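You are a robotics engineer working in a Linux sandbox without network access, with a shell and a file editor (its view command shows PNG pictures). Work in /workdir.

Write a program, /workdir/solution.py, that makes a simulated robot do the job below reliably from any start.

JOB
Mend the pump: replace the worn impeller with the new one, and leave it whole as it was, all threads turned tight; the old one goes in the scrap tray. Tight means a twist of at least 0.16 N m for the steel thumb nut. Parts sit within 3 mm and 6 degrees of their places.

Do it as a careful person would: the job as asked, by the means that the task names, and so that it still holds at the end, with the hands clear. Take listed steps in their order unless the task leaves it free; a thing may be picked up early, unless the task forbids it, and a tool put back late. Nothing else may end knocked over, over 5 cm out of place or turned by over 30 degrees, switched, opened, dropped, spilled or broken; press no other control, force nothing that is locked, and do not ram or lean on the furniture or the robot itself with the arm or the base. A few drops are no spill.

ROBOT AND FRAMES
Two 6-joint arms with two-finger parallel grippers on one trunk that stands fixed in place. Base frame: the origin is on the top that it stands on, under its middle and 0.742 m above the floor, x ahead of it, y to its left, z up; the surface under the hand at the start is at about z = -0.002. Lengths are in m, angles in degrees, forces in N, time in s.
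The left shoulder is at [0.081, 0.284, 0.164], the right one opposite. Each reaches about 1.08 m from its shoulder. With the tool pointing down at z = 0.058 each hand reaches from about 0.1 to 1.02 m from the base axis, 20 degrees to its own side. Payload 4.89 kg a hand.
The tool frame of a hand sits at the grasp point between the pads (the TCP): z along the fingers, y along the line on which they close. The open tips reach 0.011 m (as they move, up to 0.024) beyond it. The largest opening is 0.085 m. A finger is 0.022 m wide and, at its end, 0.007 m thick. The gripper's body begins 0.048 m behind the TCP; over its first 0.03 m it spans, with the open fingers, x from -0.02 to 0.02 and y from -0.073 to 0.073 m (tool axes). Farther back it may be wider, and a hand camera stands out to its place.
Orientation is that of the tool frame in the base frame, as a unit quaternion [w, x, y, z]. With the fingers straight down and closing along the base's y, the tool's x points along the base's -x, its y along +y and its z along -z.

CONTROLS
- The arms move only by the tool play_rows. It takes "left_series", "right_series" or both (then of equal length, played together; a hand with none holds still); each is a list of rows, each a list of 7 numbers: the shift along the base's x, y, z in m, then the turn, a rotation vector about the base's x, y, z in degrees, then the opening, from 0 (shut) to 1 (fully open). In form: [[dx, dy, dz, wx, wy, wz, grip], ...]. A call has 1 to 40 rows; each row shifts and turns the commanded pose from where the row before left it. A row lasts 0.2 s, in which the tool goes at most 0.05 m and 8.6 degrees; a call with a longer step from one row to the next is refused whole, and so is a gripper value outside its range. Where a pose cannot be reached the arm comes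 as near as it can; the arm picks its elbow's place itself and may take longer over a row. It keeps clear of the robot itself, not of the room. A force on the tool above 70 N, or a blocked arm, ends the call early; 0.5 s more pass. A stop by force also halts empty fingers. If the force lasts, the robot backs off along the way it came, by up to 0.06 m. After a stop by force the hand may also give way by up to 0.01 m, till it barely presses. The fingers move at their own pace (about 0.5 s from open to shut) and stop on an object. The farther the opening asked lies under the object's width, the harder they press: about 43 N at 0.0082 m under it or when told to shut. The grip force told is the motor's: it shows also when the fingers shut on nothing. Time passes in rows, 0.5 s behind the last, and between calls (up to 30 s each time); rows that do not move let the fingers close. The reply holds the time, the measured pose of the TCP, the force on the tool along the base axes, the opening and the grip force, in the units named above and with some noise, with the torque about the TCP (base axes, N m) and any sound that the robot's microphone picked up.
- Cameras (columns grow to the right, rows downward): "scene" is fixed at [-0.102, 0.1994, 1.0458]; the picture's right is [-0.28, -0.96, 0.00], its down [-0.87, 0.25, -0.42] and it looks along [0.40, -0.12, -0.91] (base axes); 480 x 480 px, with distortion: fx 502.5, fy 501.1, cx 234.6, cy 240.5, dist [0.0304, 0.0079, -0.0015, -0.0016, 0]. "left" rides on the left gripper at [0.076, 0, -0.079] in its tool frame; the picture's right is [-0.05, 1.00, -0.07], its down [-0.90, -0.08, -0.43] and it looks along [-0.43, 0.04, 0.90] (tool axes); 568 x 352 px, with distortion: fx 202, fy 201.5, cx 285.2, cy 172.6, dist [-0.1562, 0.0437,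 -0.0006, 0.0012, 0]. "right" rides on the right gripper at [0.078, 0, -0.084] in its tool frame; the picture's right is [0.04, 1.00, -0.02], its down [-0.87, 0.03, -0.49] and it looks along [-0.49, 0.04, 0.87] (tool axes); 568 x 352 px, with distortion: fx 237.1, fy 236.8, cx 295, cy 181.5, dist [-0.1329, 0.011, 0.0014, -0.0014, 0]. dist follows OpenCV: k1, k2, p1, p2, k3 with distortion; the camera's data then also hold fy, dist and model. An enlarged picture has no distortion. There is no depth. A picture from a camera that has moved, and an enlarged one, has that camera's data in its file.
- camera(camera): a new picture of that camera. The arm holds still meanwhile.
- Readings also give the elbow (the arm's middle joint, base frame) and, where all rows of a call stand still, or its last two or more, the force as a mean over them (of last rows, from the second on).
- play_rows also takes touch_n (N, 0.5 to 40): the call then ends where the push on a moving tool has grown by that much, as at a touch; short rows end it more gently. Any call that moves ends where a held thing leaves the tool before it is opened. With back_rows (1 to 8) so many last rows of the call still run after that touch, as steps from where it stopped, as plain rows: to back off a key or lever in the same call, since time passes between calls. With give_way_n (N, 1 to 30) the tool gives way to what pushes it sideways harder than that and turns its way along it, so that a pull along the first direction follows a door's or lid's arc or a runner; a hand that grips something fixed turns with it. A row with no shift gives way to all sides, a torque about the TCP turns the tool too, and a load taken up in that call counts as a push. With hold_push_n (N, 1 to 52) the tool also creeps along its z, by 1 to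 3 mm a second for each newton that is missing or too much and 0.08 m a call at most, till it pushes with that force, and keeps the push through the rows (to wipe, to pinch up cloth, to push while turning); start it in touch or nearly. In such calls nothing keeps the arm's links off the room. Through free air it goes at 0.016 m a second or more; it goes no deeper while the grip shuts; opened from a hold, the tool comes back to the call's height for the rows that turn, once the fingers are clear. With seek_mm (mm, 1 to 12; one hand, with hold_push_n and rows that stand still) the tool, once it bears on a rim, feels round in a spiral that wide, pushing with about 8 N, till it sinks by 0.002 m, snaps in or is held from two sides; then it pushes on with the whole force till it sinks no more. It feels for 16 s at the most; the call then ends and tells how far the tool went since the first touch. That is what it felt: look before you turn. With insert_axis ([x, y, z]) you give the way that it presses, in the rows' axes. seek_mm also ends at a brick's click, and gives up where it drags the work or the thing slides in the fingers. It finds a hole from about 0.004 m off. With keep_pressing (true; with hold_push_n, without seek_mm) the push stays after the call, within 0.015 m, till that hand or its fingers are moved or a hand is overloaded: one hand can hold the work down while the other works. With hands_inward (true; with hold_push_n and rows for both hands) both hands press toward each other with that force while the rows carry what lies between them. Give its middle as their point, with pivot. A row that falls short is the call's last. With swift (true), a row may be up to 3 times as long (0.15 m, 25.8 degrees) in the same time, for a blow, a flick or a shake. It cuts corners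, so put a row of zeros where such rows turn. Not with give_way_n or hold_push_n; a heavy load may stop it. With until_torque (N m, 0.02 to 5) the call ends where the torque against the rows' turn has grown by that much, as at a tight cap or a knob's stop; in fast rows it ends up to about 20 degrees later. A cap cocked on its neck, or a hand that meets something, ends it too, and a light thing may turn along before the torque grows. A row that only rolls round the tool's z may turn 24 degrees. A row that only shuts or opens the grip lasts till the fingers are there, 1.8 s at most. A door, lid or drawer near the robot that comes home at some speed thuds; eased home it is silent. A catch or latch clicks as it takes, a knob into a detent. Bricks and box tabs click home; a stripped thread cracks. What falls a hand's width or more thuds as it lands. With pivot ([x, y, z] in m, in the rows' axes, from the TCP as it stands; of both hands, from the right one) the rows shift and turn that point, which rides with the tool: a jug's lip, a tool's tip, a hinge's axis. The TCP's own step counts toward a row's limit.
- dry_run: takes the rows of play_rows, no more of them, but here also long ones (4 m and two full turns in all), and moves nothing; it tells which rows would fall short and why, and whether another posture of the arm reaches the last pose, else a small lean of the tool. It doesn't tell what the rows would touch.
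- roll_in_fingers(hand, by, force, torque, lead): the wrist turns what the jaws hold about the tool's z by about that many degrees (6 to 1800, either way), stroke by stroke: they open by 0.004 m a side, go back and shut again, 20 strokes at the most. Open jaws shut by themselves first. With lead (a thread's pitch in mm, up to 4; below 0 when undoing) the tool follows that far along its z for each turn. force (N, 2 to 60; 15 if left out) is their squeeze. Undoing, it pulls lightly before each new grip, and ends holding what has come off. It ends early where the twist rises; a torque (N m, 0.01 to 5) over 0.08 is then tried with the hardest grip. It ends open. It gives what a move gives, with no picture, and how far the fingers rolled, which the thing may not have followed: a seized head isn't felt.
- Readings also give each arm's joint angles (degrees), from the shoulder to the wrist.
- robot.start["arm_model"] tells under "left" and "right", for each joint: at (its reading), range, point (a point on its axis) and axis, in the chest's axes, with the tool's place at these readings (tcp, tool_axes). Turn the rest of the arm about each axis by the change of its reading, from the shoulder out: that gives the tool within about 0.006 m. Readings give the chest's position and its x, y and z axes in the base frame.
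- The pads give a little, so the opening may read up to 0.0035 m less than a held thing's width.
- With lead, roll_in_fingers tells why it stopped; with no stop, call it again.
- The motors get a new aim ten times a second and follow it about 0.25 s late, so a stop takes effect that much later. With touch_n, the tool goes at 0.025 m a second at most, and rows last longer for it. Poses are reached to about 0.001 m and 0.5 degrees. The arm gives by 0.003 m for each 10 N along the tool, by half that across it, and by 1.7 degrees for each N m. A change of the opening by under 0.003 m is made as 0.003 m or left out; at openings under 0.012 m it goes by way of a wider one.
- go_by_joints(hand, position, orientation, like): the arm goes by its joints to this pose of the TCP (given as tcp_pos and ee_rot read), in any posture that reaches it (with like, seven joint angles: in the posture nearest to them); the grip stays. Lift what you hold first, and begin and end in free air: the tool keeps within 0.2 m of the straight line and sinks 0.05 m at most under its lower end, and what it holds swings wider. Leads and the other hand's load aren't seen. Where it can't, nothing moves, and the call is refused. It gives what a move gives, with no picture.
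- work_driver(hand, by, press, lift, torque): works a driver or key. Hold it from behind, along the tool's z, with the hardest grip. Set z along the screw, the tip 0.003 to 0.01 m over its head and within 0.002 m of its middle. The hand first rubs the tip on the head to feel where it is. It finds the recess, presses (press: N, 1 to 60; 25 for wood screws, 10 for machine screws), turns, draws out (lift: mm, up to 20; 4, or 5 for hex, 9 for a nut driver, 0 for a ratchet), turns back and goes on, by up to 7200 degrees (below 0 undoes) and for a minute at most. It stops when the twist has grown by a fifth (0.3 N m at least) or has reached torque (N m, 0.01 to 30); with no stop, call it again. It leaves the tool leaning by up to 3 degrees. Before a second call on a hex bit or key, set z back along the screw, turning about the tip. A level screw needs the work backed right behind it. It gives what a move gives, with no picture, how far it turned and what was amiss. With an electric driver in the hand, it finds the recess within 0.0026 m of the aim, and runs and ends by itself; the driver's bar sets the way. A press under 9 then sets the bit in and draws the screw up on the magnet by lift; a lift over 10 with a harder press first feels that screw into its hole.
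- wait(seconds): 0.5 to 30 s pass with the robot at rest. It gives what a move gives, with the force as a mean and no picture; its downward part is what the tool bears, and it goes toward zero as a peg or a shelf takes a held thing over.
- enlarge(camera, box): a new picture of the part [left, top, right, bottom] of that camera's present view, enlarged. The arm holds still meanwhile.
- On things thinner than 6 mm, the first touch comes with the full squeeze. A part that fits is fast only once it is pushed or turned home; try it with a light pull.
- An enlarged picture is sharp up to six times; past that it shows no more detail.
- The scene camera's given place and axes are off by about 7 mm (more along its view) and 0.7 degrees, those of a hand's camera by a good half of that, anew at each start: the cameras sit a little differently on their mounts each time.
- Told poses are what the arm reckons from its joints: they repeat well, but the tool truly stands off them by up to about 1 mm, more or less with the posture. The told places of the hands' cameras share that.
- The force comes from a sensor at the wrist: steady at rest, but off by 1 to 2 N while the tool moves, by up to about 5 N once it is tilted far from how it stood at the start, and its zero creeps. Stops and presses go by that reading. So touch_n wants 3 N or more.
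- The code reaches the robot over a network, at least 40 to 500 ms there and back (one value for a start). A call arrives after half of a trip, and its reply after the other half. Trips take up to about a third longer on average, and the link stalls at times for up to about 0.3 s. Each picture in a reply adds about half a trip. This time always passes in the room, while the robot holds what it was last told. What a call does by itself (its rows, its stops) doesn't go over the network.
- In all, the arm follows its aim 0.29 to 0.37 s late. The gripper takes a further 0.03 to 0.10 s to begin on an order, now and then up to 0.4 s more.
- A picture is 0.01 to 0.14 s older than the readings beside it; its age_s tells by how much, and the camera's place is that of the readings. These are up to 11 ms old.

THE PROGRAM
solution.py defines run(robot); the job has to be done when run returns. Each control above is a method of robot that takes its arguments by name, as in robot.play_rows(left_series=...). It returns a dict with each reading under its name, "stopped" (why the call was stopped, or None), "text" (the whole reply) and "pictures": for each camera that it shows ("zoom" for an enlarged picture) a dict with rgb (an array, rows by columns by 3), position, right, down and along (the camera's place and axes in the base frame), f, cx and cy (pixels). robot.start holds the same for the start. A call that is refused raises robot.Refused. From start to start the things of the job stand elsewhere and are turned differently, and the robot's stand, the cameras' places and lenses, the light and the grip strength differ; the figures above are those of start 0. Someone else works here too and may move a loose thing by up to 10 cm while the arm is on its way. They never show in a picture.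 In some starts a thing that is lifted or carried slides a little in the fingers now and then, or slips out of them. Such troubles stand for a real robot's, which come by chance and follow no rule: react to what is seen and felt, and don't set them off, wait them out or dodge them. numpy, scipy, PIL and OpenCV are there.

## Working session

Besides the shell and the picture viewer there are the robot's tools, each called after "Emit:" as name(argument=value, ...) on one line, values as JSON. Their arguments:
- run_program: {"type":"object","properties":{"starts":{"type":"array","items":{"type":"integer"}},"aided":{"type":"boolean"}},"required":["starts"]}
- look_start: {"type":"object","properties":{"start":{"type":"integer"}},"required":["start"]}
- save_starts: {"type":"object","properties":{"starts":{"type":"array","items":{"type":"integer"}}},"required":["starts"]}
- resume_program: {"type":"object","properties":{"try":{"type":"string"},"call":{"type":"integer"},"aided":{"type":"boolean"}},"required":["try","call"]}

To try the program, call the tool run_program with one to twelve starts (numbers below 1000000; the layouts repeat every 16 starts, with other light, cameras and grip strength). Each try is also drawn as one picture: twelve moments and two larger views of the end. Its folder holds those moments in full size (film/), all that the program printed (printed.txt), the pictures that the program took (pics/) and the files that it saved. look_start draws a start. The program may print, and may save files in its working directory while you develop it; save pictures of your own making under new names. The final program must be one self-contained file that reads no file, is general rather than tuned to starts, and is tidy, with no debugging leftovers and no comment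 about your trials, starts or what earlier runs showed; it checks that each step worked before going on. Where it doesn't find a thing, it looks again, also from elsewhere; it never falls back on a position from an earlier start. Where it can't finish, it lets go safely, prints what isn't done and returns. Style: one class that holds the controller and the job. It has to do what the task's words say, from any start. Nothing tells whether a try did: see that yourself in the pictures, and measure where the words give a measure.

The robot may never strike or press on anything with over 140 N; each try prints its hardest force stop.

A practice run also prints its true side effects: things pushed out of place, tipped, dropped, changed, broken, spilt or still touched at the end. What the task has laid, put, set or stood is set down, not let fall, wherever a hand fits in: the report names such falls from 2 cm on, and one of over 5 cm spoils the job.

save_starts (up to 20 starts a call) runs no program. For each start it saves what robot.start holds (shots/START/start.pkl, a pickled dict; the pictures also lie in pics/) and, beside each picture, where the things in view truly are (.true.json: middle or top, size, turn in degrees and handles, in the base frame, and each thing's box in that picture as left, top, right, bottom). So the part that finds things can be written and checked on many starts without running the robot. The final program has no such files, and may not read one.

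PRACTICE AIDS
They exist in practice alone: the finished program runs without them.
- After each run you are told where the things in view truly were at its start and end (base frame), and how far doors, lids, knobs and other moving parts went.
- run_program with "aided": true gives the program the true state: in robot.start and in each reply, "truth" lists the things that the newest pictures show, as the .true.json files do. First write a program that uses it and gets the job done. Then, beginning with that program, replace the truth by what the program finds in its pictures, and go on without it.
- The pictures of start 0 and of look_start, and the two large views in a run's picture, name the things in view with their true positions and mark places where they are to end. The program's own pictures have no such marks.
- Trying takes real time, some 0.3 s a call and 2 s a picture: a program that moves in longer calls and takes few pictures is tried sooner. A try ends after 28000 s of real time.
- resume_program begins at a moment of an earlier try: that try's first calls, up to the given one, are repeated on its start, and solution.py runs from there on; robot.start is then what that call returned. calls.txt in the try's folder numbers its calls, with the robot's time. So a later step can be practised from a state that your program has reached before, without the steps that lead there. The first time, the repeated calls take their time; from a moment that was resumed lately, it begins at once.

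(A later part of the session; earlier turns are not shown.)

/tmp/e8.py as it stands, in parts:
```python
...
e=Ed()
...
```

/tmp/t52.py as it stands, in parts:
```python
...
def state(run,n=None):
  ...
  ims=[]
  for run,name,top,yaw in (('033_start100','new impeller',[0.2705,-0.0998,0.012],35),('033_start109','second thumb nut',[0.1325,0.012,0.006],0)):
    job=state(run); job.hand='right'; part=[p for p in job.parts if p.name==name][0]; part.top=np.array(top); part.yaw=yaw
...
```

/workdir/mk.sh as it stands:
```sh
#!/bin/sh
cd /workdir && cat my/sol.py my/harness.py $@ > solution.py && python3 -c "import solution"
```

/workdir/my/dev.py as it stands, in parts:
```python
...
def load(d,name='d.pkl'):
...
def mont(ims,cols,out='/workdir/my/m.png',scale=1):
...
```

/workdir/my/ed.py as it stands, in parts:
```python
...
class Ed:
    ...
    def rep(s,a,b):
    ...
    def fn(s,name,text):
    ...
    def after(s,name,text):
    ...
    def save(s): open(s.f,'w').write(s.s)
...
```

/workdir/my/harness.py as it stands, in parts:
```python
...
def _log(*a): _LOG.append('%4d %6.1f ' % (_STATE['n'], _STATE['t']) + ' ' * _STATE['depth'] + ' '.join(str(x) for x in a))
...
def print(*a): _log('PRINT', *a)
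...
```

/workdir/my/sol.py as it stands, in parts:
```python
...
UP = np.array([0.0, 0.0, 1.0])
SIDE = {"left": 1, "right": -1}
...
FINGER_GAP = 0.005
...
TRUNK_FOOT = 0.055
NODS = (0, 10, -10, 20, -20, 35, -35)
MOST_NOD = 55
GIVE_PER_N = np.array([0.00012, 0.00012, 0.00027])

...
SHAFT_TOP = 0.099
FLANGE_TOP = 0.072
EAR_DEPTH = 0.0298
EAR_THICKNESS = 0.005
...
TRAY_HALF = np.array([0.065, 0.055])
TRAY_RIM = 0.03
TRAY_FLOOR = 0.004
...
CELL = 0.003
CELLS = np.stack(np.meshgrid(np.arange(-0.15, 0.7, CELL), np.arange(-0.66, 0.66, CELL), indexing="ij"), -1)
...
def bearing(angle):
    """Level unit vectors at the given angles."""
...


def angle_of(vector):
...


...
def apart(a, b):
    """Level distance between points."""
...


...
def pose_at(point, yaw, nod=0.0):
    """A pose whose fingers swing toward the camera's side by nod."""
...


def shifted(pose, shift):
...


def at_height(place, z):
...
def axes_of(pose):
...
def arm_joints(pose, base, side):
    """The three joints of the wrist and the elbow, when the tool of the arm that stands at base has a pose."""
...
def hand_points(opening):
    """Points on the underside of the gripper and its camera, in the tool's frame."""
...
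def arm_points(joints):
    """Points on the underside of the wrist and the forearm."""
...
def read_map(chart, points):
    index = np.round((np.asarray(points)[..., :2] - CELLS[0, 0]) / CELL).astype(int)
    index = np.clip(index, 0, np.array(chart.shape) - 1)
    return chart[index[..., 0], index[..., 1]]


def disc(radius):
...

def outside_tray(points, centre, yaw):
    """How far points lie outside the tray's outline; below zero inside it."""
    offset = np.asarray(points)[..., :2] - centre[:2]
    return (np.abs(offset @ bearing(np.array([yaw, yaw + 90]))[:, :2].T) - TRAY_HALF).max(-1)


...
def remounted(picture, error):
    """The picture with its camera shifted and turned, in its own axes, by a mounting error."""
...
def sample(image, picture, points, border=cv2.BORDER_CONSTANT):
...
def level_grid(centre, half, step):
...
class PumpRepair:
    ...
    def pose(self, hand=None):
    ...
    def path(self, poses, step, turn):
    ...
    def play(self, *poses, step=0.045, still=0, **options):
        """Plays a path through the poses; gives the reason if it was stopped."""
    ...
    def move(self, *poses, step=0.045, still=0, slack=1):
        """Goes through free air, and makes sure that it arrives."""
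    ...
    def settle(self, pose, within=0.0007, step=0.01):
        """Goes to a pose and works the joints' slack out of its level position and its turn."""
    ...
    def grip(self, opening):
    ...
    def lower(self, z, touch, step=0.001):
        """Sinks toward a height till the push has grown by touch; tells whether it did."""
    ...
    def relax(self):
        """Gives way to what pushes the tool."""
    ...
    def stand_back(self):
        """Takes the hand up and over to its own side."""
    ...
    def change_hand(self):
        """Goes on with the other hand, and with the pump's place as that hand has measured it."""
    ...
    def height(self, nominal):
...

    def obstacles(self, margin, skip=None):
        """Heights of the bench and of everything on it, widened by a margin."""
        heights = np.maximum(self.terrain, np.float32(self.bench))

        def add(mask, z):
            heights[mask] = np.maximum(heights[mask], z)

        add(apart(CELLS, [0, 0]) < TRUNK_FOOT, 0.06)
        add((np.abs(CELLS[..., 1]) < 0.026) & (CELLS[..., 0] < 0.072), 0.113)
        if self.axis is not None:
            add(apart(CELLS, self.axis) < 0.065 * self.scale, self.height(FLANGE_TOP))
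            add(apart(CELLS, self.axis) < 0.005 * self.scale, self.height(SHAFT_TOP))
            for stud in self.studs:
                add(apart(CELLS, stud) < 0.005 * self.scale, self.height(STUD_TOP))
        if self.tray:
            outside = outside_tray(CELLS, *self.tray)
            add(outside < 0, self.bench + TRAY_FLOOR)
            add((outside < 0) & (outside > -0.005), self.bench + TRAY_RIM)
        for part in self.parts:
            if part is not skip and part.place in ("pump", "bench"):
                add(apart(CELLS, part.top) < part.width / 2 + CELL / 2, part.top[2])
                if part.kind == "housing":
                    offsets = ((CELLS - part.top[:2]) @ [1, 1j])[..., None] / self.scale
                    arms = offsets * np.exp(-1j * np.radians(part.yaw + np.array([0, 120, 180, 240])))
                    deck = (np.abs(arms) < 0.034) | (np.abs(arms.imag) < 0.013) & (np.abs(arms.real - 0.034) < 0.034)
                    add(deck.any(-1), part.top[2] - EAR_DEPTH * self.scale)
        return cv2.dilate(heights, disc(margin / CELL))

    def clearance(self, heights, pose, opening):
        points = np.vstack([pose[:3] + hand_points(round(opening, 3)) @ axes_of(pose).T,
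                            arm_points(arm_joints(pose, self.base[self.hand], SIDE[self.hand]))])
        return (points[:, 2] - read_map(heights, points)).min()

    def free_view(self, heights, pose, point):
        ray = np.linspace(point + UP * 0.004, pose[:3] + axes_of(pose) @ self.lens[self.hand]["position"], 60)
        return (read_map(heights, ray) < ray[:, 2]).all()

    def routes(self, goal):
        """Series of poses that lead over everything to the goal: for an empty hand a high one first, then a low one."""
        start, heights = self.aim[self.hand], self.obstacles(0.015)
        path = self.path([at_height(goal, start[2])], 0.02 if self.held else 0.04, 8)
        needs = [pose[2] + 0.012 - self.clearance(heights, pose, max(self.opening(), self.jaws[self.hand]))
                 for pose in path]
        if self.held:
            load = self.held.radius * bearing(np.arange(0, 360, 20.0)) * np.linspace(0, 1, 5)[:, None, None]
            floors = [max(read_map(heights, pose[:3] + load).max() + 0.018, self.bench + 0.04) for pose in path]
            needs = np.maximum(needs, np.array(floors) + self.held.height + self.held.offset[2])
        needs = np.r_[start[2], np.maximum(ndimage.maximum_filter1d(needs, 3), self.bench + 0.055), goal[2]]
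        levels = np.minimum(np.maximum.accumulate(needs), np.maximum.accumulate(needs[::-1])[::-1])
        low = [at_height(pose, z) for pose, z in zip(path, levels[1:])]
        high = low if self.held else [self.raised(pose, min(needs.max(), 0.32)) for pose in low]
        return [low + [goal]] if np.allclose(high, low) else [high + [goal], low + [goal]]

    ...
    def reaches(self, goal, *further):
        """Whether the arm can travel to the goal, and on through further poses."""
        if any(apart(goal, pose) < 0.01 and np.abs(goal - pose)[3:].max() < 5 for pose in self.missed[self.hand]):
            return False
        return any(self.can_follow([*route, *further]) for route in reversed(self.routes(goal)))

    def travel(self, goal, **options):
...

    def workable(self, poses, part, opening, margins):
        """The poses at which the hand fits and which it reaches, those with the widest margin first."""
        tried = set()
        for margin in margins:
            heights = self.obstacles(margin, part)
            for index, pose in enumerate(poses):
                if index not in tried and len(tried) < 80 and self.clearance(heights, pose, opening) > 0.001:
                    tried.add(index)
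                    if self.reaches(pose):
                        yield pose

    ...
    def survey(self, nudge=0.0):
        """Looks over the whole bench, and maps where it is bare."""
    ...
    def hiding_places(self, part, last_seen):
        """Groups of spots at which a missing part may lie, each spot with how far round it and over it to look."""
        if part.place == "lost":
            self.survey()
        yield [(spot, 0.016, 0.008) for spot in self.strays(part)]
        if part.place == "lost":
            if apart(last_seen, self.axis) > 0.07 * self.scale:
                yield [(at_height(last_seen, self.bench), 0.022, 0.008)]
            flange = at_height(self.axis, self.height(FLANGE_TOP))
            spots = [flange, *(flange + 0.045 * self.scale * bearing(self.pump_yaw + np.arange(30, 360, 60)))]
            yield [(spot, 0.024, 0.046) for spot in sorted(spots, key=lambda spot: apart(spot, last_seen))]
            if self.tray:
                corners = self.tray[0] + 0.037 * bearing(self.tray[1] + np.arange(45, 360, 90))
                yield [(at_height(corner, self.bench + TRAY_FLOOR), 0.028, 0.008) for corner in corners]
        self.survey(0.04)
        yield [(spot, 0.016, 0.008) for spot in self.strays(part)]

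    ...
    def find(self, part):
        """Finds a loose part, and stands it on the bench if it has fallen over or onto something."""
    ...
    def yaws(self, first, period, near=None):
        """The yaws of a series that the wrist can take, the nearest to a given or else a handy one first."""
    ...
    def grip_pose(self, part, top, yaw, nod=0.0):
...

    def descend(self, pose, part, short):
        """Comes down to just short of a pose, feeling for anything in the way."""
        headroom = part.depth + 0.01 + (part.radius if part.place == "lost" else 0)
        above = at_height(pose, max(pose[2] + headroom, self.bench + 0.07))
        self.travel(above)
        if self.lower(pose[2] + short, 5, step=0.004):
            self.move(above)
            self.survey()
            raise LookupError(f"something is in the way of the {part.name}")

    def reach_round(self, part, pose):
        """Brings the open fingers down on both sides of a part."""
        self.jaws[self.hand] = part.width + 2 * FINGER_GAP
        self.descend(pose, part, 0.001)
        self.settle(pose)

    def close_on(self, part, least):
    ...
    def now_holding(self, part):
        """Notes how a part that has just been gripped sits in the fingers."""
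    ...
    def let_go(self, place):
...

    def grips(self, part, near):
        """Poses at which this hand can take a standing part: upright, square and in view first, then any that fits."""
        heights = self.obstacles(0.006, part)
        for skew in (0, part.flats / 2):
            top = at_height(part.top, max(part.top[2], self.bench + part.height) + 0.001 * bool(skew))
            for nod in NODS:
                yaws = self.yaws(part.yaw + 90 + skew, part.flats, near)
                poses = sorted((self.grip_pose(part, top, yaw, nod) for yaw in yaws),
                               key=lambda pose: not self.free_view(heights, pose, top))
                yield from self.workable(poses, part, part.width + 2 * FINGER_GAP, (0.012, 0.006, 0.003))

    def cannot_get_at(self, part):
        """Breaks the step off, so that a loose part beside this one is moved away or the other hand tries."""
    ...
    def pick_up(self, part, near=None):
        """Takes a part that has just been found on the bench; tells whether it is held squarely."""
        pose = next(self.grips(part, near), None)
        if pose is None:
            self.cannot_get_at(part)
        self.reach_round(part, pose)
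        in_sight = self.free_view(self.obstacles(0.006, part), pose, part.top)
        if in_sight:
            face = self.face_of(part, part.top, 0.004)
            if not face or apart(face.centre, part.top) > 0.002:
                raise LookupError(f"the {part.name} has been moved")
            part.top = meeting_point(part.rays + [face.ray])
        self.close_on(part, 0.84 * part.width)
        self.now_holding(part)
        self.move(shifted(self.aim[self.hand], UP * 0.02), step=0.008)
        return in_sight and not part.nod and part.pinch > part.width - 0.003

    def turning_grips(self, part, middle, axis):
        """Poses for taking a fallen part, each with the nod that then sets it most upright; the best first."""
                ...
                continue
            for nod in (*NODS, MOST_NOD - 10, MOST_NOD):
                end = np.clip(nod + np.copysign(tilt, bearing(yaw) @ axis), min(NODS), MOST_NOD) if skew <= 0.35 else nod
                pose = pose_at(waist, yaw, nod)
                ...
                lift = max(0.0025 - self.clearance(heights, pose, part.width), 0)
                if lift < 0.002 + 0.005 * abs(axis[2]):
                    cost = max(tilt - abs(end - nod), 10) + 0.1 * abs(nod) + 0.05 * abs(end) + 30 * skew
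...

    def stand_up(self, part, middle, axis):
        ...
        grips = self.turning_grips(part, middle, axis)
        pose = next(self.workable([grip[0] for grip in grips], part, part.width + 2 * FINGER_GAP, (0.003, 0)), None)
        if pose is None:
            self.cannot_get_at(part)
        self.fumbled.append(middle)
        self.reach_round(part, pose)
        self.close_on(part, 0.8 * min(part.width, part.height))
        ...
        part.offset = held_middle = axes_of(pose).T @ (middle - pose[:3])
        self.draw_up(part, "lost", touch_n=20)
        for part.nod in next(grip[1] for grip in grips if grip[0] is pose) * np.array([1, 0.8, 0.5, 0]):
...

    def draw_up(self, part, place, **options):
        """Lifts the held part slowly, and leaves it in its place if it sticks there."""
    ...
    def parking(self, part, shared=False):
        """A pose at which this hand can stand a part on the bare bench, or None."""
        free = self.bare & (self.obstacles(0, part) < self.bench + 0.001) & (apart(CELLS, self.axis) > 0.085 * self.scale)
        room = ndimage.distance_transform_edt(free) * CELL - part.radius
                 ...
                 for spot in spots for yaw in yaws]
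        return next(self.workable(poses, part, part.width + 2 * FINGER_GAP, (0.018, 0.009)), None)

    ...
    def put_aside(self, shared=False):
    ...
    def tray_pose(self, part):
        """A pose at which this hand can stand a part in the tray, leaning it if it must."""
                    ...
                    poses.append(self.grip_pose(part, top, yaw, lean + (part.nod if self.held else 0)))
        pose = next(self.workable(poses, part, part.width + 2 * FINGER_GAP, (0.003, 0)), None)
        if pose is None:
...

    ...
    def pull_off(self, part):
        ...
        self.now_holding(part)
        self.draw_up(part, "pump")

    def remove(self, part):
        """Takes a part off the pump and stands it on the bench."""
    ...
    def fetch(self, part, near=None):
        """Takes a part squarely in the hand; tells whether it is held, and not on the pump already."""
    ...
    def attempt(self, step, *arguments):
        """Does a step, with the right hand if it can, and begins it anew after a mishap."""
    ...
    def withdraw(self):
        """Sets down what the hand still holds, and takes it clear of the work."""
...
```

View /workdir/my/m.png

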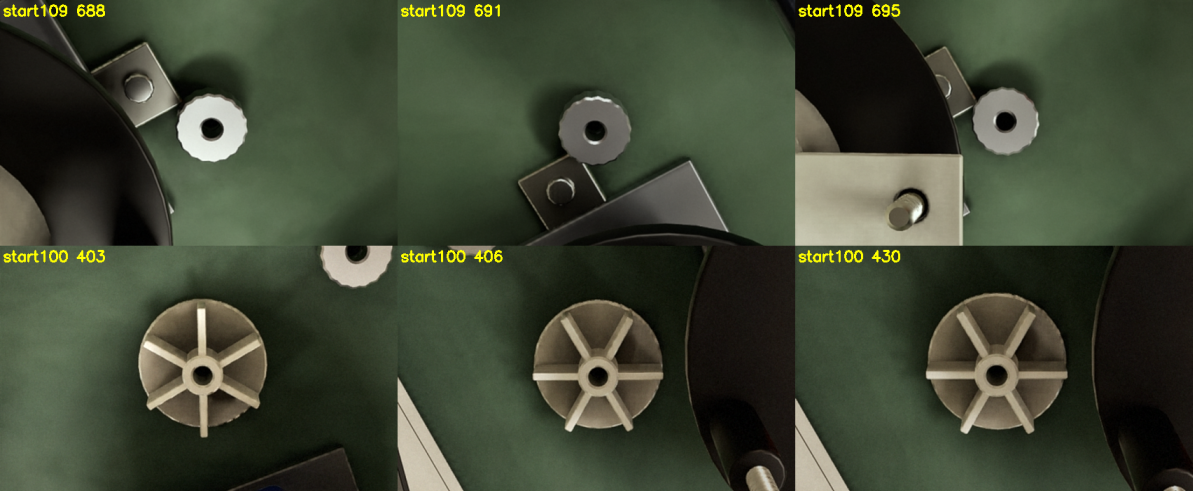

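```bash
cd /workdir/my; cat > /tmp/t53.py <<'E'
import sys; sys.path.insert(0,'/workdir/my')
from t52 import *
ims=[]
def ortho(job,e,z):
    pic=remounted(e['pic'],job.mount_error[e['hand']])
    g=level_grid(np.zeros(3),0.1,0.0005)@Rotation.from_euler('z',job.pump_yaw,degrees=True).as_matrix().T*job.scale+at_height(job.axis,job.bench+z*job.scale)
    im=np.uint8(np.clip(np.sqrt(sample(pic['rgb'],pic,g)/255)*255,0,255)).copy()
    for k in range(0,401,20):
        for l in range(0,401,20): im[k,l]=(255,255,0)
    cv2.circle(im,(200,200),130,(255,0,0),1); cv2.putText(im,f"{e['n']} z{z}",(4,16),0,0.5,(255,255,0),1)
    return im
job=state('033_start109'); L={e['n']:e for e in load('033_start109')['log']}
ims+=[ortho(job,L[688],0.008),ortho(job,L[691],0.008),ortho(job,L[695],0.072)]
S=[e for e in L.values() if 'survey' in e['tag']][:8]
ims+=[ortho(job,S[k],0.005) for k in (2,5,6)]
mont(ims,3)
E
python3 /tmp/t53.py; python3 - <<'E'
import json,glob
d=json.load(open(glob.glob('/workdir/shots/0/pics/*scene*.true.json')[0]))
print(str(d)[:1500])
E
```

```text
{'time_s': 0.0, 'things': [{'name': 'new impeller', 'centre': [0.278, 0.082, 0.005], 'size': [0.043, 0.043, 0.015], 'yaw': -20.0, 'tilt': 0, 'foot_top_z': [-0.002, 0.013], 'box': [224, 267, 244, 288]}, {'name': 'pump housing', 'centre': [0.188, 0.055, 0.1], 'size': [0.12, 0.125, 0.071], 'yaw': -93.0, 'tilt': 0, 'foot_top_z': [0.065, 0.135], 'box': [233, 269, 291, 332]}, {'name': 'steel thumb nut', 'centre': [0.24, 0.053, 0.115], 'size': [0.023, 0.021, 0.013], 'yaw': 50.0, 'tilt': 0, 'foot_top_z': [0.108, 0.122], 'box': [248, 265, 259, 277]}, {'name': 'steel thumb nut', 'centre': [0.163, 0.102, 0.114], 'size': [0.023, 0.021, 0.013], 'yaw': -93.0, 'tilt': 0, 'foot_top_z': [0.107, 0.12], 'box': [235, 307, 246, 320]}, {'name':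 'steel thumb nut', 'centre': [0.159, 0.011, 0.115], 'size': [0.023, 0.021, 0.013], 'yaw': -76.0, 'tilt': 0, 'foot_top_z': [0.108, 0.121], 'box': [280, 297, 293, 309]}, {'name': 'worn impeller', 'centre': [0.187, 0.055, 0.077], 'size': [0.043, 0.043, 0.015], 'yaw': -93.0, 'tilt': 0, 'foot_top_z': [0.069, 0.085], 'box': [255, 293, 266, 298]}, {'name': 'scrap', 'top': [0.105, -0.167, 0.002], 'size': [0.116, 0.096], 'yaw': -174.0}, {'name': 'leaflet', 'centre': [0.48, 0.113, 0.122], 'size': [0.393, 0.18, 0.249], 'yaw': -86.0, 'tilt': 0, 'foot_top_z': [-0.002, 0.246], 'box': [84, 96, 289, 263]}]}
```

View /workdir/my/m.png

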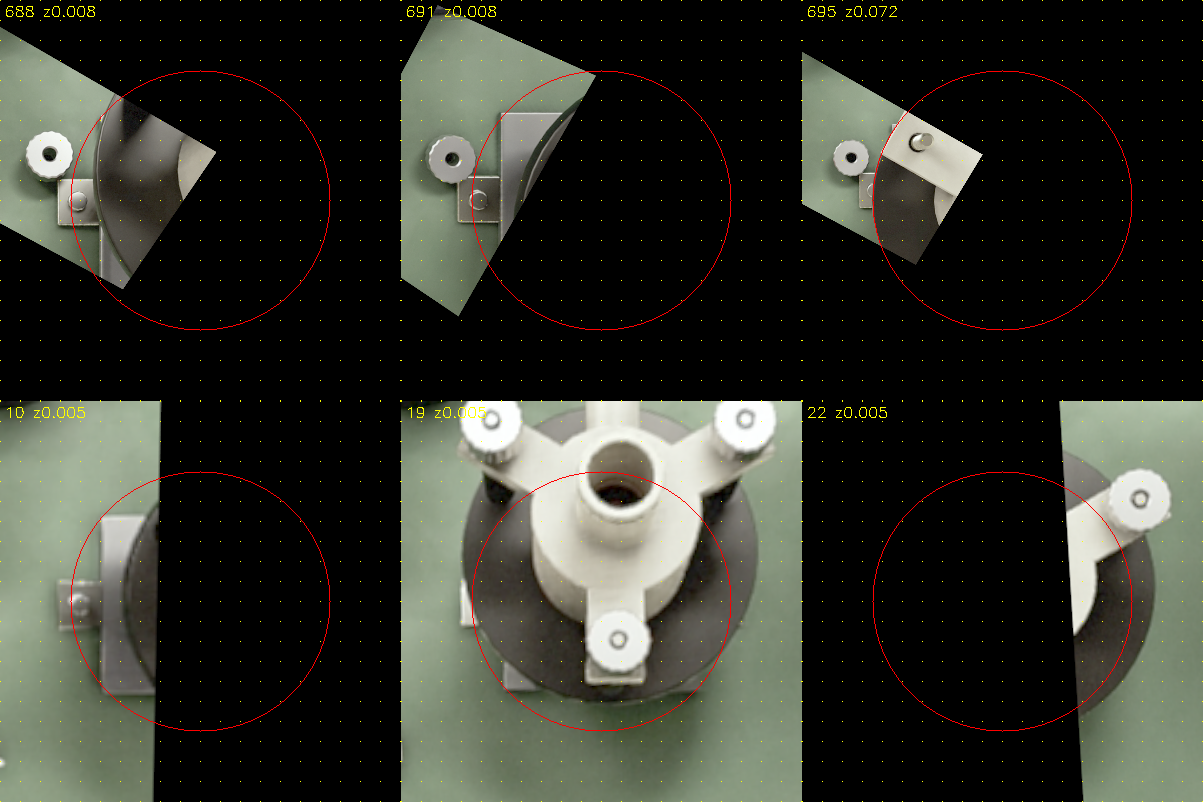

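```bash
cd /workdir/my; cat ed.py; cat > /tmp/x.py <<'E'
from ed import *
e=Ed()
e.rep('''FLANGE_TOP = 0.072
''','''FLANGE_RADIUS = 0.065
FLANGE_TOP = 0.072
FLANGE_BOTTOM = 0.055
''')
e.after('axes_of','''def slid_to(pose, z):
    """A pose shifted along the tool's own axis to a height."""
    along = axes_of(pose)[:, 2]
    return shifted(pose, along * (z - pose[2]) / along[2])
''')
e.fn('outside_tray','''def outside_box(points, centre, yaw, half=TRAY_HALF):
    """How far points lie outside a level rectangle, by default one of the tray's size; below zero inside it."""
    offset = np.asarray(points)[..., :2] - centre[:2]
    return (np.abs(offset @ bearing(np.array([yaw, yaw + 90]))[:, :2].T) - half).max(-1)
''')
e.s=e.s.replace('outside_tray(','outside_box(')
e.fn('lower','''    def lower(self, z, touch, step=0.001, way=at_height):
        """Sinks toward a height till the push has grown by touch; tells whether it did."""
        if not self.play(way(self.aim[self.hand], z), step=step, touch_n=touch) and self.pose()[2] < z + 0.0025:
            return False
        self.aim[self.hand] = self.pose()
        return True
''')
e.fn('obstacles','''    def obstacles(self, margin, skip=None):
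        """Two maps of heights, widened by a margin: of everything, and of what counts under the pump's flange."""
        heights = np.dstack([np.maximum(self.terrain, np.float32(self.bench))] * 2)

        def add(mask, z, overhangs=False):
            for layer in range(1 if overhangs else 2):
                heights[mask, layer] = np.maximum(heights[mask, layer], z)

        def box(centre, yaw, *half):
            return outside_box(CELLS, centre, yaw, self.scale * np.array(half)) < 0

        add(apart(CELLS, [0, 0]) < TRUNK_FOOT, 0.06)
        add((np.abs(CELLS[..., 1]) < 0.026) & (CELLS[..., 0] < 0.072), 0.113)
        if self.axis is not None:
            add(box(self.axis, self.pump_yaw, 0.045, 0.05), self.height(0.02))
            add(box(self.axis, self.pump_yaw, 0.012, 0.072), self.height(0.012))
            add(apart(CELLS, self.axis) < 0.045 * self.scale, self.height(FLANGE_TOP))
            add(apart(CELLS, self.axis) < FLANGE_RADIUS * self.scale, self.height(FLANGE_TOP), True)
            for post in (at_height(self.axis, self.height(SHAFT_TOP)), *self.studs):
                add(apart(CELLS, post) < 0.005 * self.scale, post[2], True)
        if self.tray:
            outside = outside_box(CELLS, *self.tray)
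            add(outside < 0, self.bench + TRAY_FLOOR)
            add((outside < 0) & (outside > -0.005), self.bench + TRAY_RIM)
        for part in self.parts:
            if part is not skip and part.place in ("pump", "bench"):
                add(apart(CELLS, part.top) < part.width / 2 + CELL / 2, part.top[2], part.place == "pump")
                if part.kind == "housing":
                    deck = apart(CELLS, part.top) < 0.034 * self.scale
                    for yaw, half in zip(part.yaw + np.array([0, 120, 240, 180]), (0.032, 0.032, 0.032, 0.034)):
                        deck |= box(part.top + half * self.scale * bearing(yaw), yaw, half, 0.013)
                    add(deck, part.top[2] - EAR_DEPTH * self.scale, part.place == "pump")
        return cv2.dilate(heights, disc(margin / CELL))

    def headroom(self, heights, points):
        """How high the lowest of some points is over what stands beneath it."""
        floors, z = read_map(heights, points), points[..., 2]
        return (z - np.where(z < self.height(FLANGE_BOTTOM), floors[..., -1], floors[..., 0])).min()
''')
e.fn('clearance','''    def clearance(self, heights, pose, opening):
        arm = arm_points(arm_joints(pose, self.base[self.hand], SIDE[self.hand]))
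        return self.headroom(heights, np.vstack([pose[:3] + hand_points(round(opening, 3)) @ axes_of(pose).T, arm]))
''')
e.rep('''        return (read_map(heights, ray) < ray[:, 2]).all()''','''        return self.headroom(heights, ray) > 0''')
e.rep('''start, heights = self.aim[self.hand], self.obstacles(0.015)''','''start, heights = self.aim[self.hand], self.obstacles(0.015)[..., :1]''')
e.fn('workable','''    def approach(self, pose, part):
        """How and from where the hand comes to a pose: along its own axis, or straight down if it holds the part."""
        way = at_height if self.held else slid_to
        rise = part.depth + 0.01 + (part.radius if part.place == "lost" else 0)
        return way, way(pose, max(pose[2] + rise, self.bench + 0.07))

    def fits(self, heights, pose, part):
        """Whether the hand, opened for a part, has room at a pose and on its way down there."""
        opening, above = part.width + 2 * FINGER_GAP, self.approach(pose, part)[1]
        return (all(self.clearance(heights, between, opening) > 0.001 for between in np.linspace(pose, above, 10))
                and self.clearance(heights[..., :1], above, opening) > 0.001)

    def workable(self, poses, part, margins):
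        """The poses at which the hand fits and which it reaches, those with the widest margin first."""
        tried = set()
        for margin in margins:
            heights = self.obstacles(margin, part)
            fitting = (index for index, pose in enumerate(poses) if index not in tried and self.fits(heights, pose, part))
            for index in islice(fitting, 60):
                tried.add(index)
                if self.reaches(self.approach(poses[index], part)[1], poses[index]):
                    yield poses[index]

    def comes_out(self, pose, part):
        """Whether a part gripped at a pose is clear of the pump's flange once the hand has backed away."""
        lifted = part.top + (self.approach(pose, part)[1] - pose)[:3]
        return part.top[2] > self.height(FLANGE_BOTTOM) or apart(lifted, self.axis) > FLANGE_RADIUS * self.scale + part.span
''')
e.rep('''        if any(apart(goal, pose) < 0.01 and np.abs(goal - pose)[3:].max() < 5 for pose in self.missed[self.hand]):''','''        if any(apart(aim, pose) < 0.01 and np.abs(aim - pose)[3:].max() < 5
               for aim in (goal, *further) for pose in self.missed[self.hand]):''')
e.fn('descend','''    def descend(self, pose, part, short):
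        """Comes down to just short of a pose, feeling for anything in the way."""
        way, above = self.approach(pose, part)
        self.travel(above)
        if self.lower(pose[2] + short, 5, 0.004, way):
            self.move(above)
            self.survey()
            raise LookupError(f"something is in the way of the {part.name}")
''')
e.fn('grips','''    def grips(self, part, near):
        """Poses at which this hand can take a standing part: upright, square and in view first, then any that fits."""
        heights, top = self.obstacles(0.006, part), at_height(part.top, max(part.top[2], self.bench + part.height))
        square = sorted((self.grip_pose(part, top, yaw) for yaw in self.yaws(part.yaw + 90, part.flats, near)),
                        key=lambda pose: not self.free_view(heights, pose, top))
        awkward = [self.grip_pose(part, top + UP * 0.001 + shift * bearing(yaw), yaw, nod)
                   for shift in ((0, 0.006, -0.006) if part.kind in ("nut", "cap") else (0,)) for nod in NODS
                   for yaw in self.yaws(part.yaw, 10)]
        for poses, margins in ((square, (0.012, 0.006, 0.003)), (awkward, (0.006, 0.003, 0))):
            yield from self.workable([pose for pose in poses if self.comes_out(pose, part)], part, margins)
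''')
e.rep('NODS = (0, 10, -10, 20, -20, 35, -35)\nMOST_NOD = 55\n','NODS = (0, 10, -10, 20, -20, 28, -28, 35, -35, 45, 55)\n')
e.rep('for nod in (*NODS, MOST_NOD - 10, MOST_NOD):','for nod in NODS:')
e.rep('min(NODS), MOST_NOD)','min(NODS), max(NODS))')
e.rep('''        self.move(shifted(self.aim[self.hand], UP * 0.02), step=0.008)
        return in_sight and not part.nod and part.pinch > part.width - 0.003''','''        self.move(above, step=0.012)
        return in_sight and not part.nod and abs(part.offset[0]) < 0.003 and part.pinch > part.width - 0.003''')
e.rep('''            self.cannot_get_at(part)
        self.reach_round(part, pose)
        in_sight''','''            self.cannot_get_at(part)
        above = self.reach_round(part, pose)
        in_sight''')
e.rep('''        """Brings the open fingers down on both sides of a part."""
        self.jaws[self.hand] = part.width + 2 * FINGER_GAP
        self.descend(pose, part, 0.001)
        self.settle(pose)
''','''        """Brings the open fingers down on both sides of a part; gives the pose that they came from."""
        self.jaws[self.hand] = part.width + 2 * FINGER_GAP
        self.descend(pose, part, 0.001)
        self.settle(pose)
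        return self.approach(pose, part)[1]
''')
e.rep('''if lift < 0.002 + 0.005 * abs(axis[2]):''','''if lift < 0.002 + 0.005 * abs(axis[2]) and self.comes_out(pose, part):''')
e.rep('''part, part.width + 2 * FINGER_GAP, (0.003, 0)), None)
        if pose is None:
            self.cannot_get_at(part)
        self.fumbled.append(middle)
        self.reach_round(part, pose)''','''part, (0.003, 0)), None)
        if pose is None:
            self.cannot_get_at(part)
        self.fumbled.append(middle)
        above = self.reach_round(part, pose)''')
e.rep('''self.draw_up(part, "lost", touch_n=20)''','''self.draw_out(above, "lost", touch_n=20)''')
e.fn('draw_up','''    def draw_out(self, pose, place, **options):
        """Lifts the held part slowly to a pose, and leaves it in its place if it sticks there."""
        part = self.held
        if self.play(pose, step=0.002, **options):
            self.relax()
            self.let_go(place)
            raise LookupError(f"the {part.name} does not come loose")
''')
e.rep('''self.draw_up(part, "pump")''','''self.draw_out(shifted(self.aim[self.hand], UP * 0.04), "pump")''')
e.rep('''self.workable(poses, part, part.width + 2 * FINGER_GAP, (0.018, 0.009))''','''self.workable(poses, part, (0.018, 0.009))''')
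e.rep('''self.workable(poses, part, part.width + 2 * FINGER_GAP, (0.003, 0))''','''self.workable(poses, part, (0.003, 0))''')
e.rep('''        free = self.bare & (self.obstacles(0, part) < self.bench + 0.001) & (apart(CELLS, self.axis) > 0.085 * self.scale)''','''        free = self.bare & (self.obstacles(0, part)[..., 0] < self.bench + 0.001)
        free &= apart(CELLS, self.axis) > 0.085 * self.scale''')
e.save()
E
PYTHONPATH=. python3 /tmp/x.py; grep -n "MOST_NOD\|draw_up\|obstacles(" sol.py
```

```text
import re
class Ed:
    def __init__(s,f='/workdir/my/sol.py'): s.f=f; s.s=open(f).read()
    def rep(s,a,b):
        assert s.s.count(a)==1,(s.s.count(a),a); s.s=s.s.replace(a,b)
    def span(s,name):
        m=list(re.finditer(r'^( *)def %s\('%name,s.s,re.M)); assert len(m)==1,(name,len(m)); m=m[0]; ind=len(m.group(1))
        e=re.compile(r'\n+(?= {0,%d}[^ \n)])'%ind).search(s.s,m.end())
        return m.start(),(e.start() if e else len(s.s)-1)+1,ind
    def fn(s,name,text):
        a,b,ind=s.span(name)
        s.s=s.s[:a]+text.strip('\n')+'\n'+s.s[b:] if text else s.s[:a]+s.s[b:].lstrip('\n')
    def after(s,name,text):
        a,b,ind=s.span(name); s.s=s.s[:b]+('\n' if ind else '\n\n')+text.strip('\n')+'\n'+s.s[b:]
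    def save(s): open(s.f,'w').write(s.s)
if __name__=='__main__':
    import sys; e=Ed()
    for n in sys.argv[1:]: a,b,_=e.span(n); print(e.s[a:b])
733:    def obstacles(self, margin, skip=None):
782:        start, heights = self.aim[self.hand], self.obstacles(0.015)[..., :1]
835:            heights = self.obstacles(margin, part)
920:        heights, eyes = self.obstacles(0.006, part), []
1238:        heights, top = self.obstacles(0.006, part), at_height(part.top, max(part.top[2], self.bench + part.height))
1261:        in_sight = self.free_view(self.obstacles(0.006, part), pose, part.top)
1274:        tilt, heights, grips = np.degrees(np.arccos(axis[2])), self.obstacles(0, part), []
1325:        free = self.bare & (self.obstacles(0, part)[..., 0] < self.bench + 0.001)
```

```bash
cd /workdir/my; cat > /tmp/x.py <<'E'
from ed import *
e=Ed()
e.rep("0.045, 0.05), self.height(0.02))","0.045, 0.05), self.height(0.01))")
e.rep('''            flange = at_height(self.axis, self.height(FLANGE_TOP))
            spots = [flange, *(flange + 0.045 * self.scale * bearing(self.pump_yaw + np.arange(30, 360, 60)))]
            yield [(spot, 0.024, 0.046) for spot in sorted(spots, key=lambda spot: apart(spot, last_seen))]
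''','''            flange = at_height(self.axis, self.height(FLANGE_TOP))
            spots = [flange, *(flange + 0.045 * self.scale * bearing(self.pump_yaw + np.arange(30, 360, 60)))]
            yield [(spot, 0.024, 0.046) for spot in sorted(spots, key=lambda spot: apart(spot, last_seen))]
            spots = at_height(self.axis, self.bench) + 0.072 * self.scale * bearing(np.arange(0, 360, 45))
            yield [(spot, 0.026, 0.012) for spot in sorted(spots, key=lambda spot: apart(spot, last_seen))]
''')
e.save()
E
PYTHONPATH=. python3 /tmp/x.py
cat > x_b.py <<'E'
def _experiment(job):
    import glob
    w = _sys.stdout.write; rng = np.random.default_rng(1)
    job.stand_back(); job.hand = 'right'; job.terrain[:] = -1; job.move(pose_at([0.27, -0.05, 0.36], 270)); aim = dict(job.aim)
    R = []; C = []
    def state(run, k):
        d = _pk.load(open(f'/workdir/runs/{run}/d.pkl', 'rb')); S = [v for _, v in sorted(d['saved'].items())]
        return S[min(k, len(S) - 1)]
    C += [('100', state('033_start100', 99), 'new impeller', np.array([0.2705, -0.0998, 0.012]), 35), ('109', state('033_start109', 99), 'second thumb nut', np.array([0.1325, 0.012, 0.006]), 0)]
    for run in ['033_start%d' % s for s in range(101, 112)]:
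        for k, name in ((8, 'new impeller'), (9, 'shaft cap'), (12, 'second thumb nut')):
            S = state(run, k); vars(job).update(_pk.loads(S))
            part = [p for p in job.parts if p.name == name][0]; top0 = part.top.copy(); assert part.place == 'bench', (run, name, part.place)
            room = ndimage.distance_transform_edt(job.obstacles(0, part)[..., 1] < job.bench + 0.001) * CELL - part.span
            for _ in range(2):
                while True:
                    top = at_height(job.axis + rng.uniform(0.04, 0.075 * job.scale + part.span) * bearing(rng.uniform(0, 360)), top0[2])
                    if read_map(room, top) > 0.003: break
                C.append((run[9:], S, name, top, rng.uniform(0, 60)))
    left = list(range(len(C)))
    for hand in ('right', 'left'):
        if hand == 'left':
            vars(job).update(_pk.loads(C[0][1])); job.hand = 'right'; job.aim = dict(aim); job.held = None; job.change_hand(); job.travel(pose_at([0.27, 0.05, 0.36], 90)); aim = dict(job.aim)
        for i in list(left):
            run, S, name, top, yaw = C[i]
            vars(job).update(_pk.loads(S)); job.hand = hand; job.aim = dict(aim); job.held = None; job.jaws[hand] = 0.04
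            part = [p for p in job.parts if p.name == name][0]; part.top, part.yaw, part.place = top, yaw, 'bench'
            n0, t0 = _STATE['n'], _time.process_time()
            g = next(job.grips(part, None), None)
            _log('CASE', i, hand, run, name, top, 'r %.3f' % (apart(top, job.axis) / job.scale), 'a %.0f' % angle_of(top - job.axis), g, _STATE['n'] - n0, '%.1f' % (_time.process_time() - t0))
            if g is not None: left.remove(i)
    w(f'{len(left)} of {len(C)}\n')
E
cd ..; ./mk.sh my/x_b.py
```

```text
(no output)
```

Emit:
run_program(starts=[109], aided=true)

```text
start 109: the program ran to its end; ended at 0 s after 0 calls; force stops 0; side effects: none; picture: runs/034_start109/film.png
truly, at the start (base frame, m): new impeller middle [0.224, -0.044, 0.001], turned 139.0 degrees; pump housing middle [0.161, 0.084, 0.098], turned -95.0 degrees; steel thumb nut middle [0.214, 0.08, 0.113], turned -157.0 degrees; steel thumb nut middle [0.137, 0.134, 0.114], turned 36.0 degrees; steel thumb nut middle [0.129, 0.04, 0.113], turned 23.0 degrees; scrap top [0.149, -0.159, -0.003], turned -38.0 degrees; leaflet middle [0.409, -0.047, 0.136], turned -103.0 degrees
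truly, at the end (base frame, m): new impeller middle [0.224, -0.044, 0.001], turned 139.0 degrees; pump housing middle [0.161, 0.084, 0.098], turned -95.0 degrees; steel thumb nut middle [0.214, 0.08, 0.113], turned -157.0 degrees; steel thumb nut middle [0.137, 0.134, 0.114], turned 36.0 degrees; steel thumb nut middle [0.129, 0.04, 0.113], turned 23.0 degrees; scrap top [0.149, -0.159, -0.003], turned -38.0 degrees; leaflet middle [0.409, -0.047, 0.136], turned -103.0 degrees
ValueError: operands could not be broadcast together with shapes (982,2) () (3,)
```

```bash
cd /workdir/my; sed -i 's/np.array(chart.shape) - 1/np.array(chart.shape[:2]) - 1/' sol.py; cat > /tmp/t54.py <<'E'
import sys; sys.path.insert(0,'/workdir/my')
from t52 import *
import time
for run,name,top,yaw in (('033_start100','new impeller',[0.2705,-0.0998,0.012],35),('033_start109','second thumb nut',[0.1325,0.012,0.006],0)):
    job=state(run); job.hand='right'; part=[p for p in job.parts if p.name==name][0]; part.top=np.array(top); part.yaw=yaw
    job.robot=SimpleNamespace(dry_run=lambda **k:dict(text=''),Refused=KeyError)
    t=time.time(); print(np.array(list(islice(job.grips(part,None),4))),time.time()-t)
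    t=time.time(); print(job.parking(part),time.time()-t)
    t=time.time(); print(job.tray_pose(job.parts[-2]),time.time()-t)
E
python3 /tmp/t54.py; cd ..; ./mk.sh my/x_b.py
```

```text
Traceback (most recent call last):
  File "/tmp/t54.py", line 7, in <module>
    t=time.time(); print(np.array(list(islice(job.grips(part,None),4))),time.time()-t)
                                  ~~~~^^^^^^^^^^^^^^^^^^^^^^^^^^^^^^^^
  File "/workdir/my/sol.py", line 1247, in grips
    yield from self.workable([pose for pose in poses if self.comes_out(pose, part)], part, margins)
  File "/workdir/my/sol.py", line 839, in workable
    if self.reaches(self.approach(poses[index], part)[1], poses[index]):
       ~~~~~~~~~~~~^^^^^^^^^^^^^^^^^^^^^^^^^^^^^^^^^^^^^^^^^^^^^^^^^^^^
  File "/workdir/my/sol.py", line 806, in reaches
    return any(self.can_follow([*route, *further]) for route in reversed(self.routes(goal)))
                                                                         ~~~~~~~~~~~^^^^^^
  File "/workdir/my/sol.py", line 784, in routes
    needs = [pose[2] + 0.012 - self.clearance(heights, pose, max(self.opening(), self.jaws[self.hand]))
                                                                 ~~~~~~~~~~~~^^
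  File "/workdir/my/sol.py", line 589, in opening
    return self.readings[self.hand + "_opening"]
           ^^^^^^^^^^^^^
AttributeError: 'PumpRepair' object has no attribute 'readings'
```

Emit:
run_program(starts=[109], aided=true)

```text
start 109: the program ran to its end; ended at 420 s after 2114 calls; force stops 0; side effects: none; picture: runs/035_start109/film.png
truly, at the start (base frame, m): new impeller middle [0.224, -0.044, 0.001], turned 139.0 degrees; pump housing middle [0.161, 0.084, 0.098], turned -95.0 degrees; steel thumb nut middle [0.214, 0.08, 0.113], turned -157.0 degrees; steel thumb nut middle [0.137, 0.134, 0.114], turned 36.0 degrees; steel thumb nut middle [0.129, 0.04, 0.113], turned 23.0 degrees; scrap top [0.149, -0.159, -0.003], turned -38.0 degrees; leaflet middle [0.409, -0.047, 0.136], turned -103.0 degrees
truly, at the end (base frame, m): new impeller middle [0.224, -0.044, 0.001], turned 139.0 degrees; pump housing middle [0.161, 0.084, 0.098], turned -95.0 degrees; steel thumb nut middle [0.214, 0.08, 0.113], turned -157.0 degrees; steel thumb nut middle [0.137, 0.134, 0.114], turned 36.0 degrees; steel thumb nut middle [0.129, 0.04, 0.113], turned 23.0 degrees; scrap top [0.149, -0.159, -0.003], turned -38.0 degrees; leaflet middle [0.409, -0.047, 0.136], turned -103.0 degrees; scrap tray middle [0.149, -0.159, 0.008], turned -38.0 degrees
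13 of 68
```

```bash
cd /workdir; grep CASE runs/035_start109/log.txt | sed -e 's/^.*CASE//' -e 's/  */ /g' -e 's/\([0-9]\.[0-9][0-9][0-9]\)[0-9]/\1/g' -e 's/second thumb //' | awk '$1<2 || /None/ || /left/' | cut -c1-150; grep "dry" runs/035_start109/log.txt | sed -e 's/^.*dry//' -e 's/[0-9.]\+/N/g' | sort | uniq -c | sort -rn | head
```

```text
 0 right 100 new impeller [ 0.270 -0.099 0.012 ] r 0.092 a -12 [ 0.279 -0.091 0.023 225. -24.748 24.748] 1 0.8
 1 right 109 nut [0.132 0.012 0.006 ] r 0.079 a -111 [ 0.135 -0.007 0.022 280. 34.468 6.077] 1 1.1
 5 right 101 shaft cap [ 0.106 -0.003 0.006] r 0.071 a -165 None 0 1.7
 7 right 101 nut [0.112 0.030 0.006] r 0.064 a 165 None 4 1.6
 18 right 103 nut [ 0.084 -0.062 0.008] r 0.085 a 145 None 0 2.3
 24 right 104 nut [0.123 0.003 0.015] r 0.077 a -142 None 0 2.0
 25 right 104 nut [0.124 0.006 0.015] r 0.074 a -143 None 0 1.7
 26 right 105 new impeller [ 0.106 -0.004 0.008] r 0.078 a -155 None 0 0.9
 29 right 105 shaft cap [ 0.125 -0.013 0.006] r 0.067 a -142 None 0 1.6
 38 right 107 new impeller [0.074 0.053 0.009] r 0.096 a 165 None 6 1.5
 42 right 107 nut [0.103 0.020 0.007] r 0.063 a -172 None 0 1.4
 43 right 107 nut [0.084 0.021 0.007] r 0.082 a -175 None 0 2.1
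 50 right 109 new impeller [0.076 0.102 0.007] r 0.087 a 168 None 84 5.7
 51 right 109 new impeller [0.103 0.01 0.007] r 0.095 a -127 None 0 1.1
 53 right 109 shaft cap [0.135 0.149 0.006] r 0.071 a 111 None 100 7.2
 54 right 109 nut [0.096 0.058 0.006] r 0.070 a -158 None 0 1.5
 55 right 109 nut [0.102 0.115 0.006] r 0.066 a 152 None 210 13.6
 56 right 110 new impeller [0.145 0.185 0.006] r 0.081 a 142 None 140 8.7
 60 right 110 nut [0.138 0.175 0.004] r 0.081 a 151 None 360 20.1
 64 right 111 shaft cap [0.166 0.123 0.008] r 0.071 a 115 None 108 6.9
 67 right 111 nut [0.161 0.122 0.008] r 0.072 a 119 None 142 8.2
 5 left 101 shaft cap [ 0.106 -0.003 0.006] r 0.071 a -165 None 0 1.5
 7 left 101 nut [0.112 0.030 0.006] r 0.064 a 165 None 0 1.2
 18 left 103 nut [ 0.084 -0.062 0.008] r 0.085 a 145 None 0 1.8
 24 left 104 nut [0.123 0.003 0.015] r 0.077 a -142 [ 0.128 -0.021 0.028 101.676 53.861 11.130] 1 1.4
 25 left 104 nut [0.124 0.006 0.015] r 0.074 a -143 [ 0.127 -0.015 0.030 97.256 44.639 5.684] 1 1.2
 26 left 105 new impeller [ 0.106 -0.004 0.008] r 0.078 a -155 None 0 0.7
 29 left 105 shaft cap [ 0.125 -0.013 0.006] r 0.067 a -142 None 4 1.5
 38 left 107 new impeller [0.074 0.053 0.009] r 0.096 a 165 None 0 0.9
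 42 left 107 nut [0.103 0.020 0.007] r 0.063 a -172 None 0 1.1
 43 left 107 nut [0.084 0.021 0.007] r 0.082 a -175 None 0 1.7
 50 left 109 new impeller [0.076 0.102 0.007] r 0.087 a 168 [ 0.072 0.102 0.020 -3.607 -0.629 -9.980] 1 0.5
 51 left 109 new impeller [0.103 0.01 0.007] r 0.095 a -127 None 0 1.0
 53 left 109 shaft cap [0.135 0.149 0.006] r 0.071 a 111 None 41 3.3
 54 left 109 nut [0.096 0.058 0.006] r 0.070 a -158 None 0 1.3
 55 left 109 nut [0.102 0.115 0.006] r 0.066 a 152 [ 0.089 0.118 0.022 -14.951 -9.029 -33.815] 5 0.9
 56 left 110 new impeller [0.145 0.185 0.006] r 0.081 a 142 [ 0.128 0.180 0.017 17.268 16.326 -52.520] 53 3.0
 60 left 110 nut [0.138 0.175 0.004] r 0.081 a 151 [ 0.125 0.171 0.021 15.894 9.585 -33.661] 35 2.3
 64 left 111 shaft cap [0.166 0.123 0.008] r 0.071 a 115 None 52 3.6
 67 left 111 nut [0.161 0.122 0.008] r 0.072 a 119 None 82 5.4
    179  right hand would fall short: row N, N, N, N, N, N (row N: the arm would meet the other arm; short by N m and N degree
    169  right hand would fall short: row N, N, N, N, N (row N: the arm would meet the other arm; short by N m and N degrees; n
    138  right hand would fall short: row N, N, N, N (row N: the arm would meet the other arm; short by N m and N degrees; no cl
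    114  right hand would fall short: row N, N, N, N, N, N, N (row N: the arm would meet the other arm; short by N m and N de
    111  right hand would fall short: row N, N, N, N, N, N, N, N (row N: the arm would meet the other arm; short by N m and N
     83  right hand would fall short: row N, N, N (row N: the arm would meet the other arm; short by N m and N degrees; no clear 
     82  right hand would fall short: row N, N, N, N (row N: the arm would meet the other arm; short by N m and N degrees; no clea
     72  left hand would fall short: row N, N (row N: the arm would meet the robot's body; short by N m and N degrees; another pos
     66  right hand would fall short: row N, N, N, N (row N: the arm would meet the robot's body; short by N m and N degrees; no
     57  right hand would fall short: row N, N, N, N, N, N (row N: the arm would meet the robot's body; short by N m and N deg
```

```bash
cd /workdir/my; cat x_slip.py; cat > x_tuck.py <<'E'
def _experiment(job):
    w = _sys.stdout.write
    steps = job.steps(); new = steps[0][2]; nut = steps[1][2]
    rng = np.random.default_rng(int(abs(job.axis[1]) * 1e4))
    job.attempt(job.find, new); job.attempt(job.remove, nut)
    def tuck(part):
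        job.find(part); top0, yaw0 = part.top.copy(), part.yaw
        room = ndimage.distance_transform_edt(job.obstacles(0, part)[..., 1] < job.bench + 0.001) * CELL - part.span
        for _ in range(3000):
            top = at_height(job.axis + rng.uniform(0.04, 0.068 * job.scale + part.span) * bearing(rng.uniform(0, 360)), top0[2])
            if read_map(room, top) < 0.004: continue
            part.top = top; g = next(job.grips(part, None), None); part.top = top0
            if g is None: continue
            nod = g[4:] @ bearing(g[3] - 90)[:2]; shift = (g - job.grip_pose(part, top, g[3], nod))[:3] @ bearing(g[3])
            p = next(job.workable([job.grip_pose(part, top0 + UP * 0.001 + shift * bearing(y), y, nod) for y in job.yaws(part.yaw + 90, part.flats)], part, (0.006,)), None)
            if p is not None: break
        above = job.reach_round(part, p); job.close_on(part, 0.8 * part.width); job.now_holding(part); job.move(above)
        job.held = None; above = job.approach(g, part)[1]; job.held = part
        job.travel(shifted(above, UP * 0.002)); job.lower(g[2] + 0.002, 8, 0.003, slid_to); job.lower(g[2] - 0.001, 4)
        job.held = None; job.grip(part.width + 0.01); job.move(above, step=0.01)
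        part.place, part.top = 'lost', at_height(top + rng.normal(0, 0.03, 3), 0.14)
        print('TUCKED', part.kind, 'r %.3f' % (apart(top, job.axis) / job.scale), 'a %.0f' % angle_of(top - job.axis), 'nod %.0f' % nod)
    def recover(part):
        job.fetch(part); job.put_aside(); print('ok')
    for part in (nut, new, nut, new):
        job.attempt(tuck, part); job.attempt(recover, part)
    job.withdraw()
E
cd ..; ./mk.sh my/x_tuck.py
```

```text
_P = 0.14; _MAXSLIP = 3
def _experiment(job):
    rng = np.random.default_rng(int(abs(job.aim["left"][0]) * 1e4) + int(_time.time()) % 1000)
    plain = job.call; count = [0]
    def call(control, **k):
        rows = k.get(job.hand + "_series")
        callers = [f.function for f in _insp.stack(0)]
        if control == "play_rows" and job.held and len(rows) > 5 and ("travel" in callers or "draw_up" in callers and rng.random() < 0.3) and "stand_up" not in callers and count[0] < _MAXSLIP and rng.random() < _P:
            count[0] += 1; n = int(rng.integers(0, len(rows) - 2)); g = min(1, (job.held.width + 0.008) / WIDEST)
            k[job.hand + "_series"] = rows[:n] + [r[:6] + [g] for r in rows[n:n + 3]]
            plain(control, **k); print("SLIP", job.held.name, job.pose()[:3].round(3))
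            return dict(plain(control, **{job.hand + "_series": [[0] * 6 + [g]] * 2}), stopped="the held thing left the tool")
        return plain(control, **k)
    type(job).call = staticmethod(call)
    job.mend()
```

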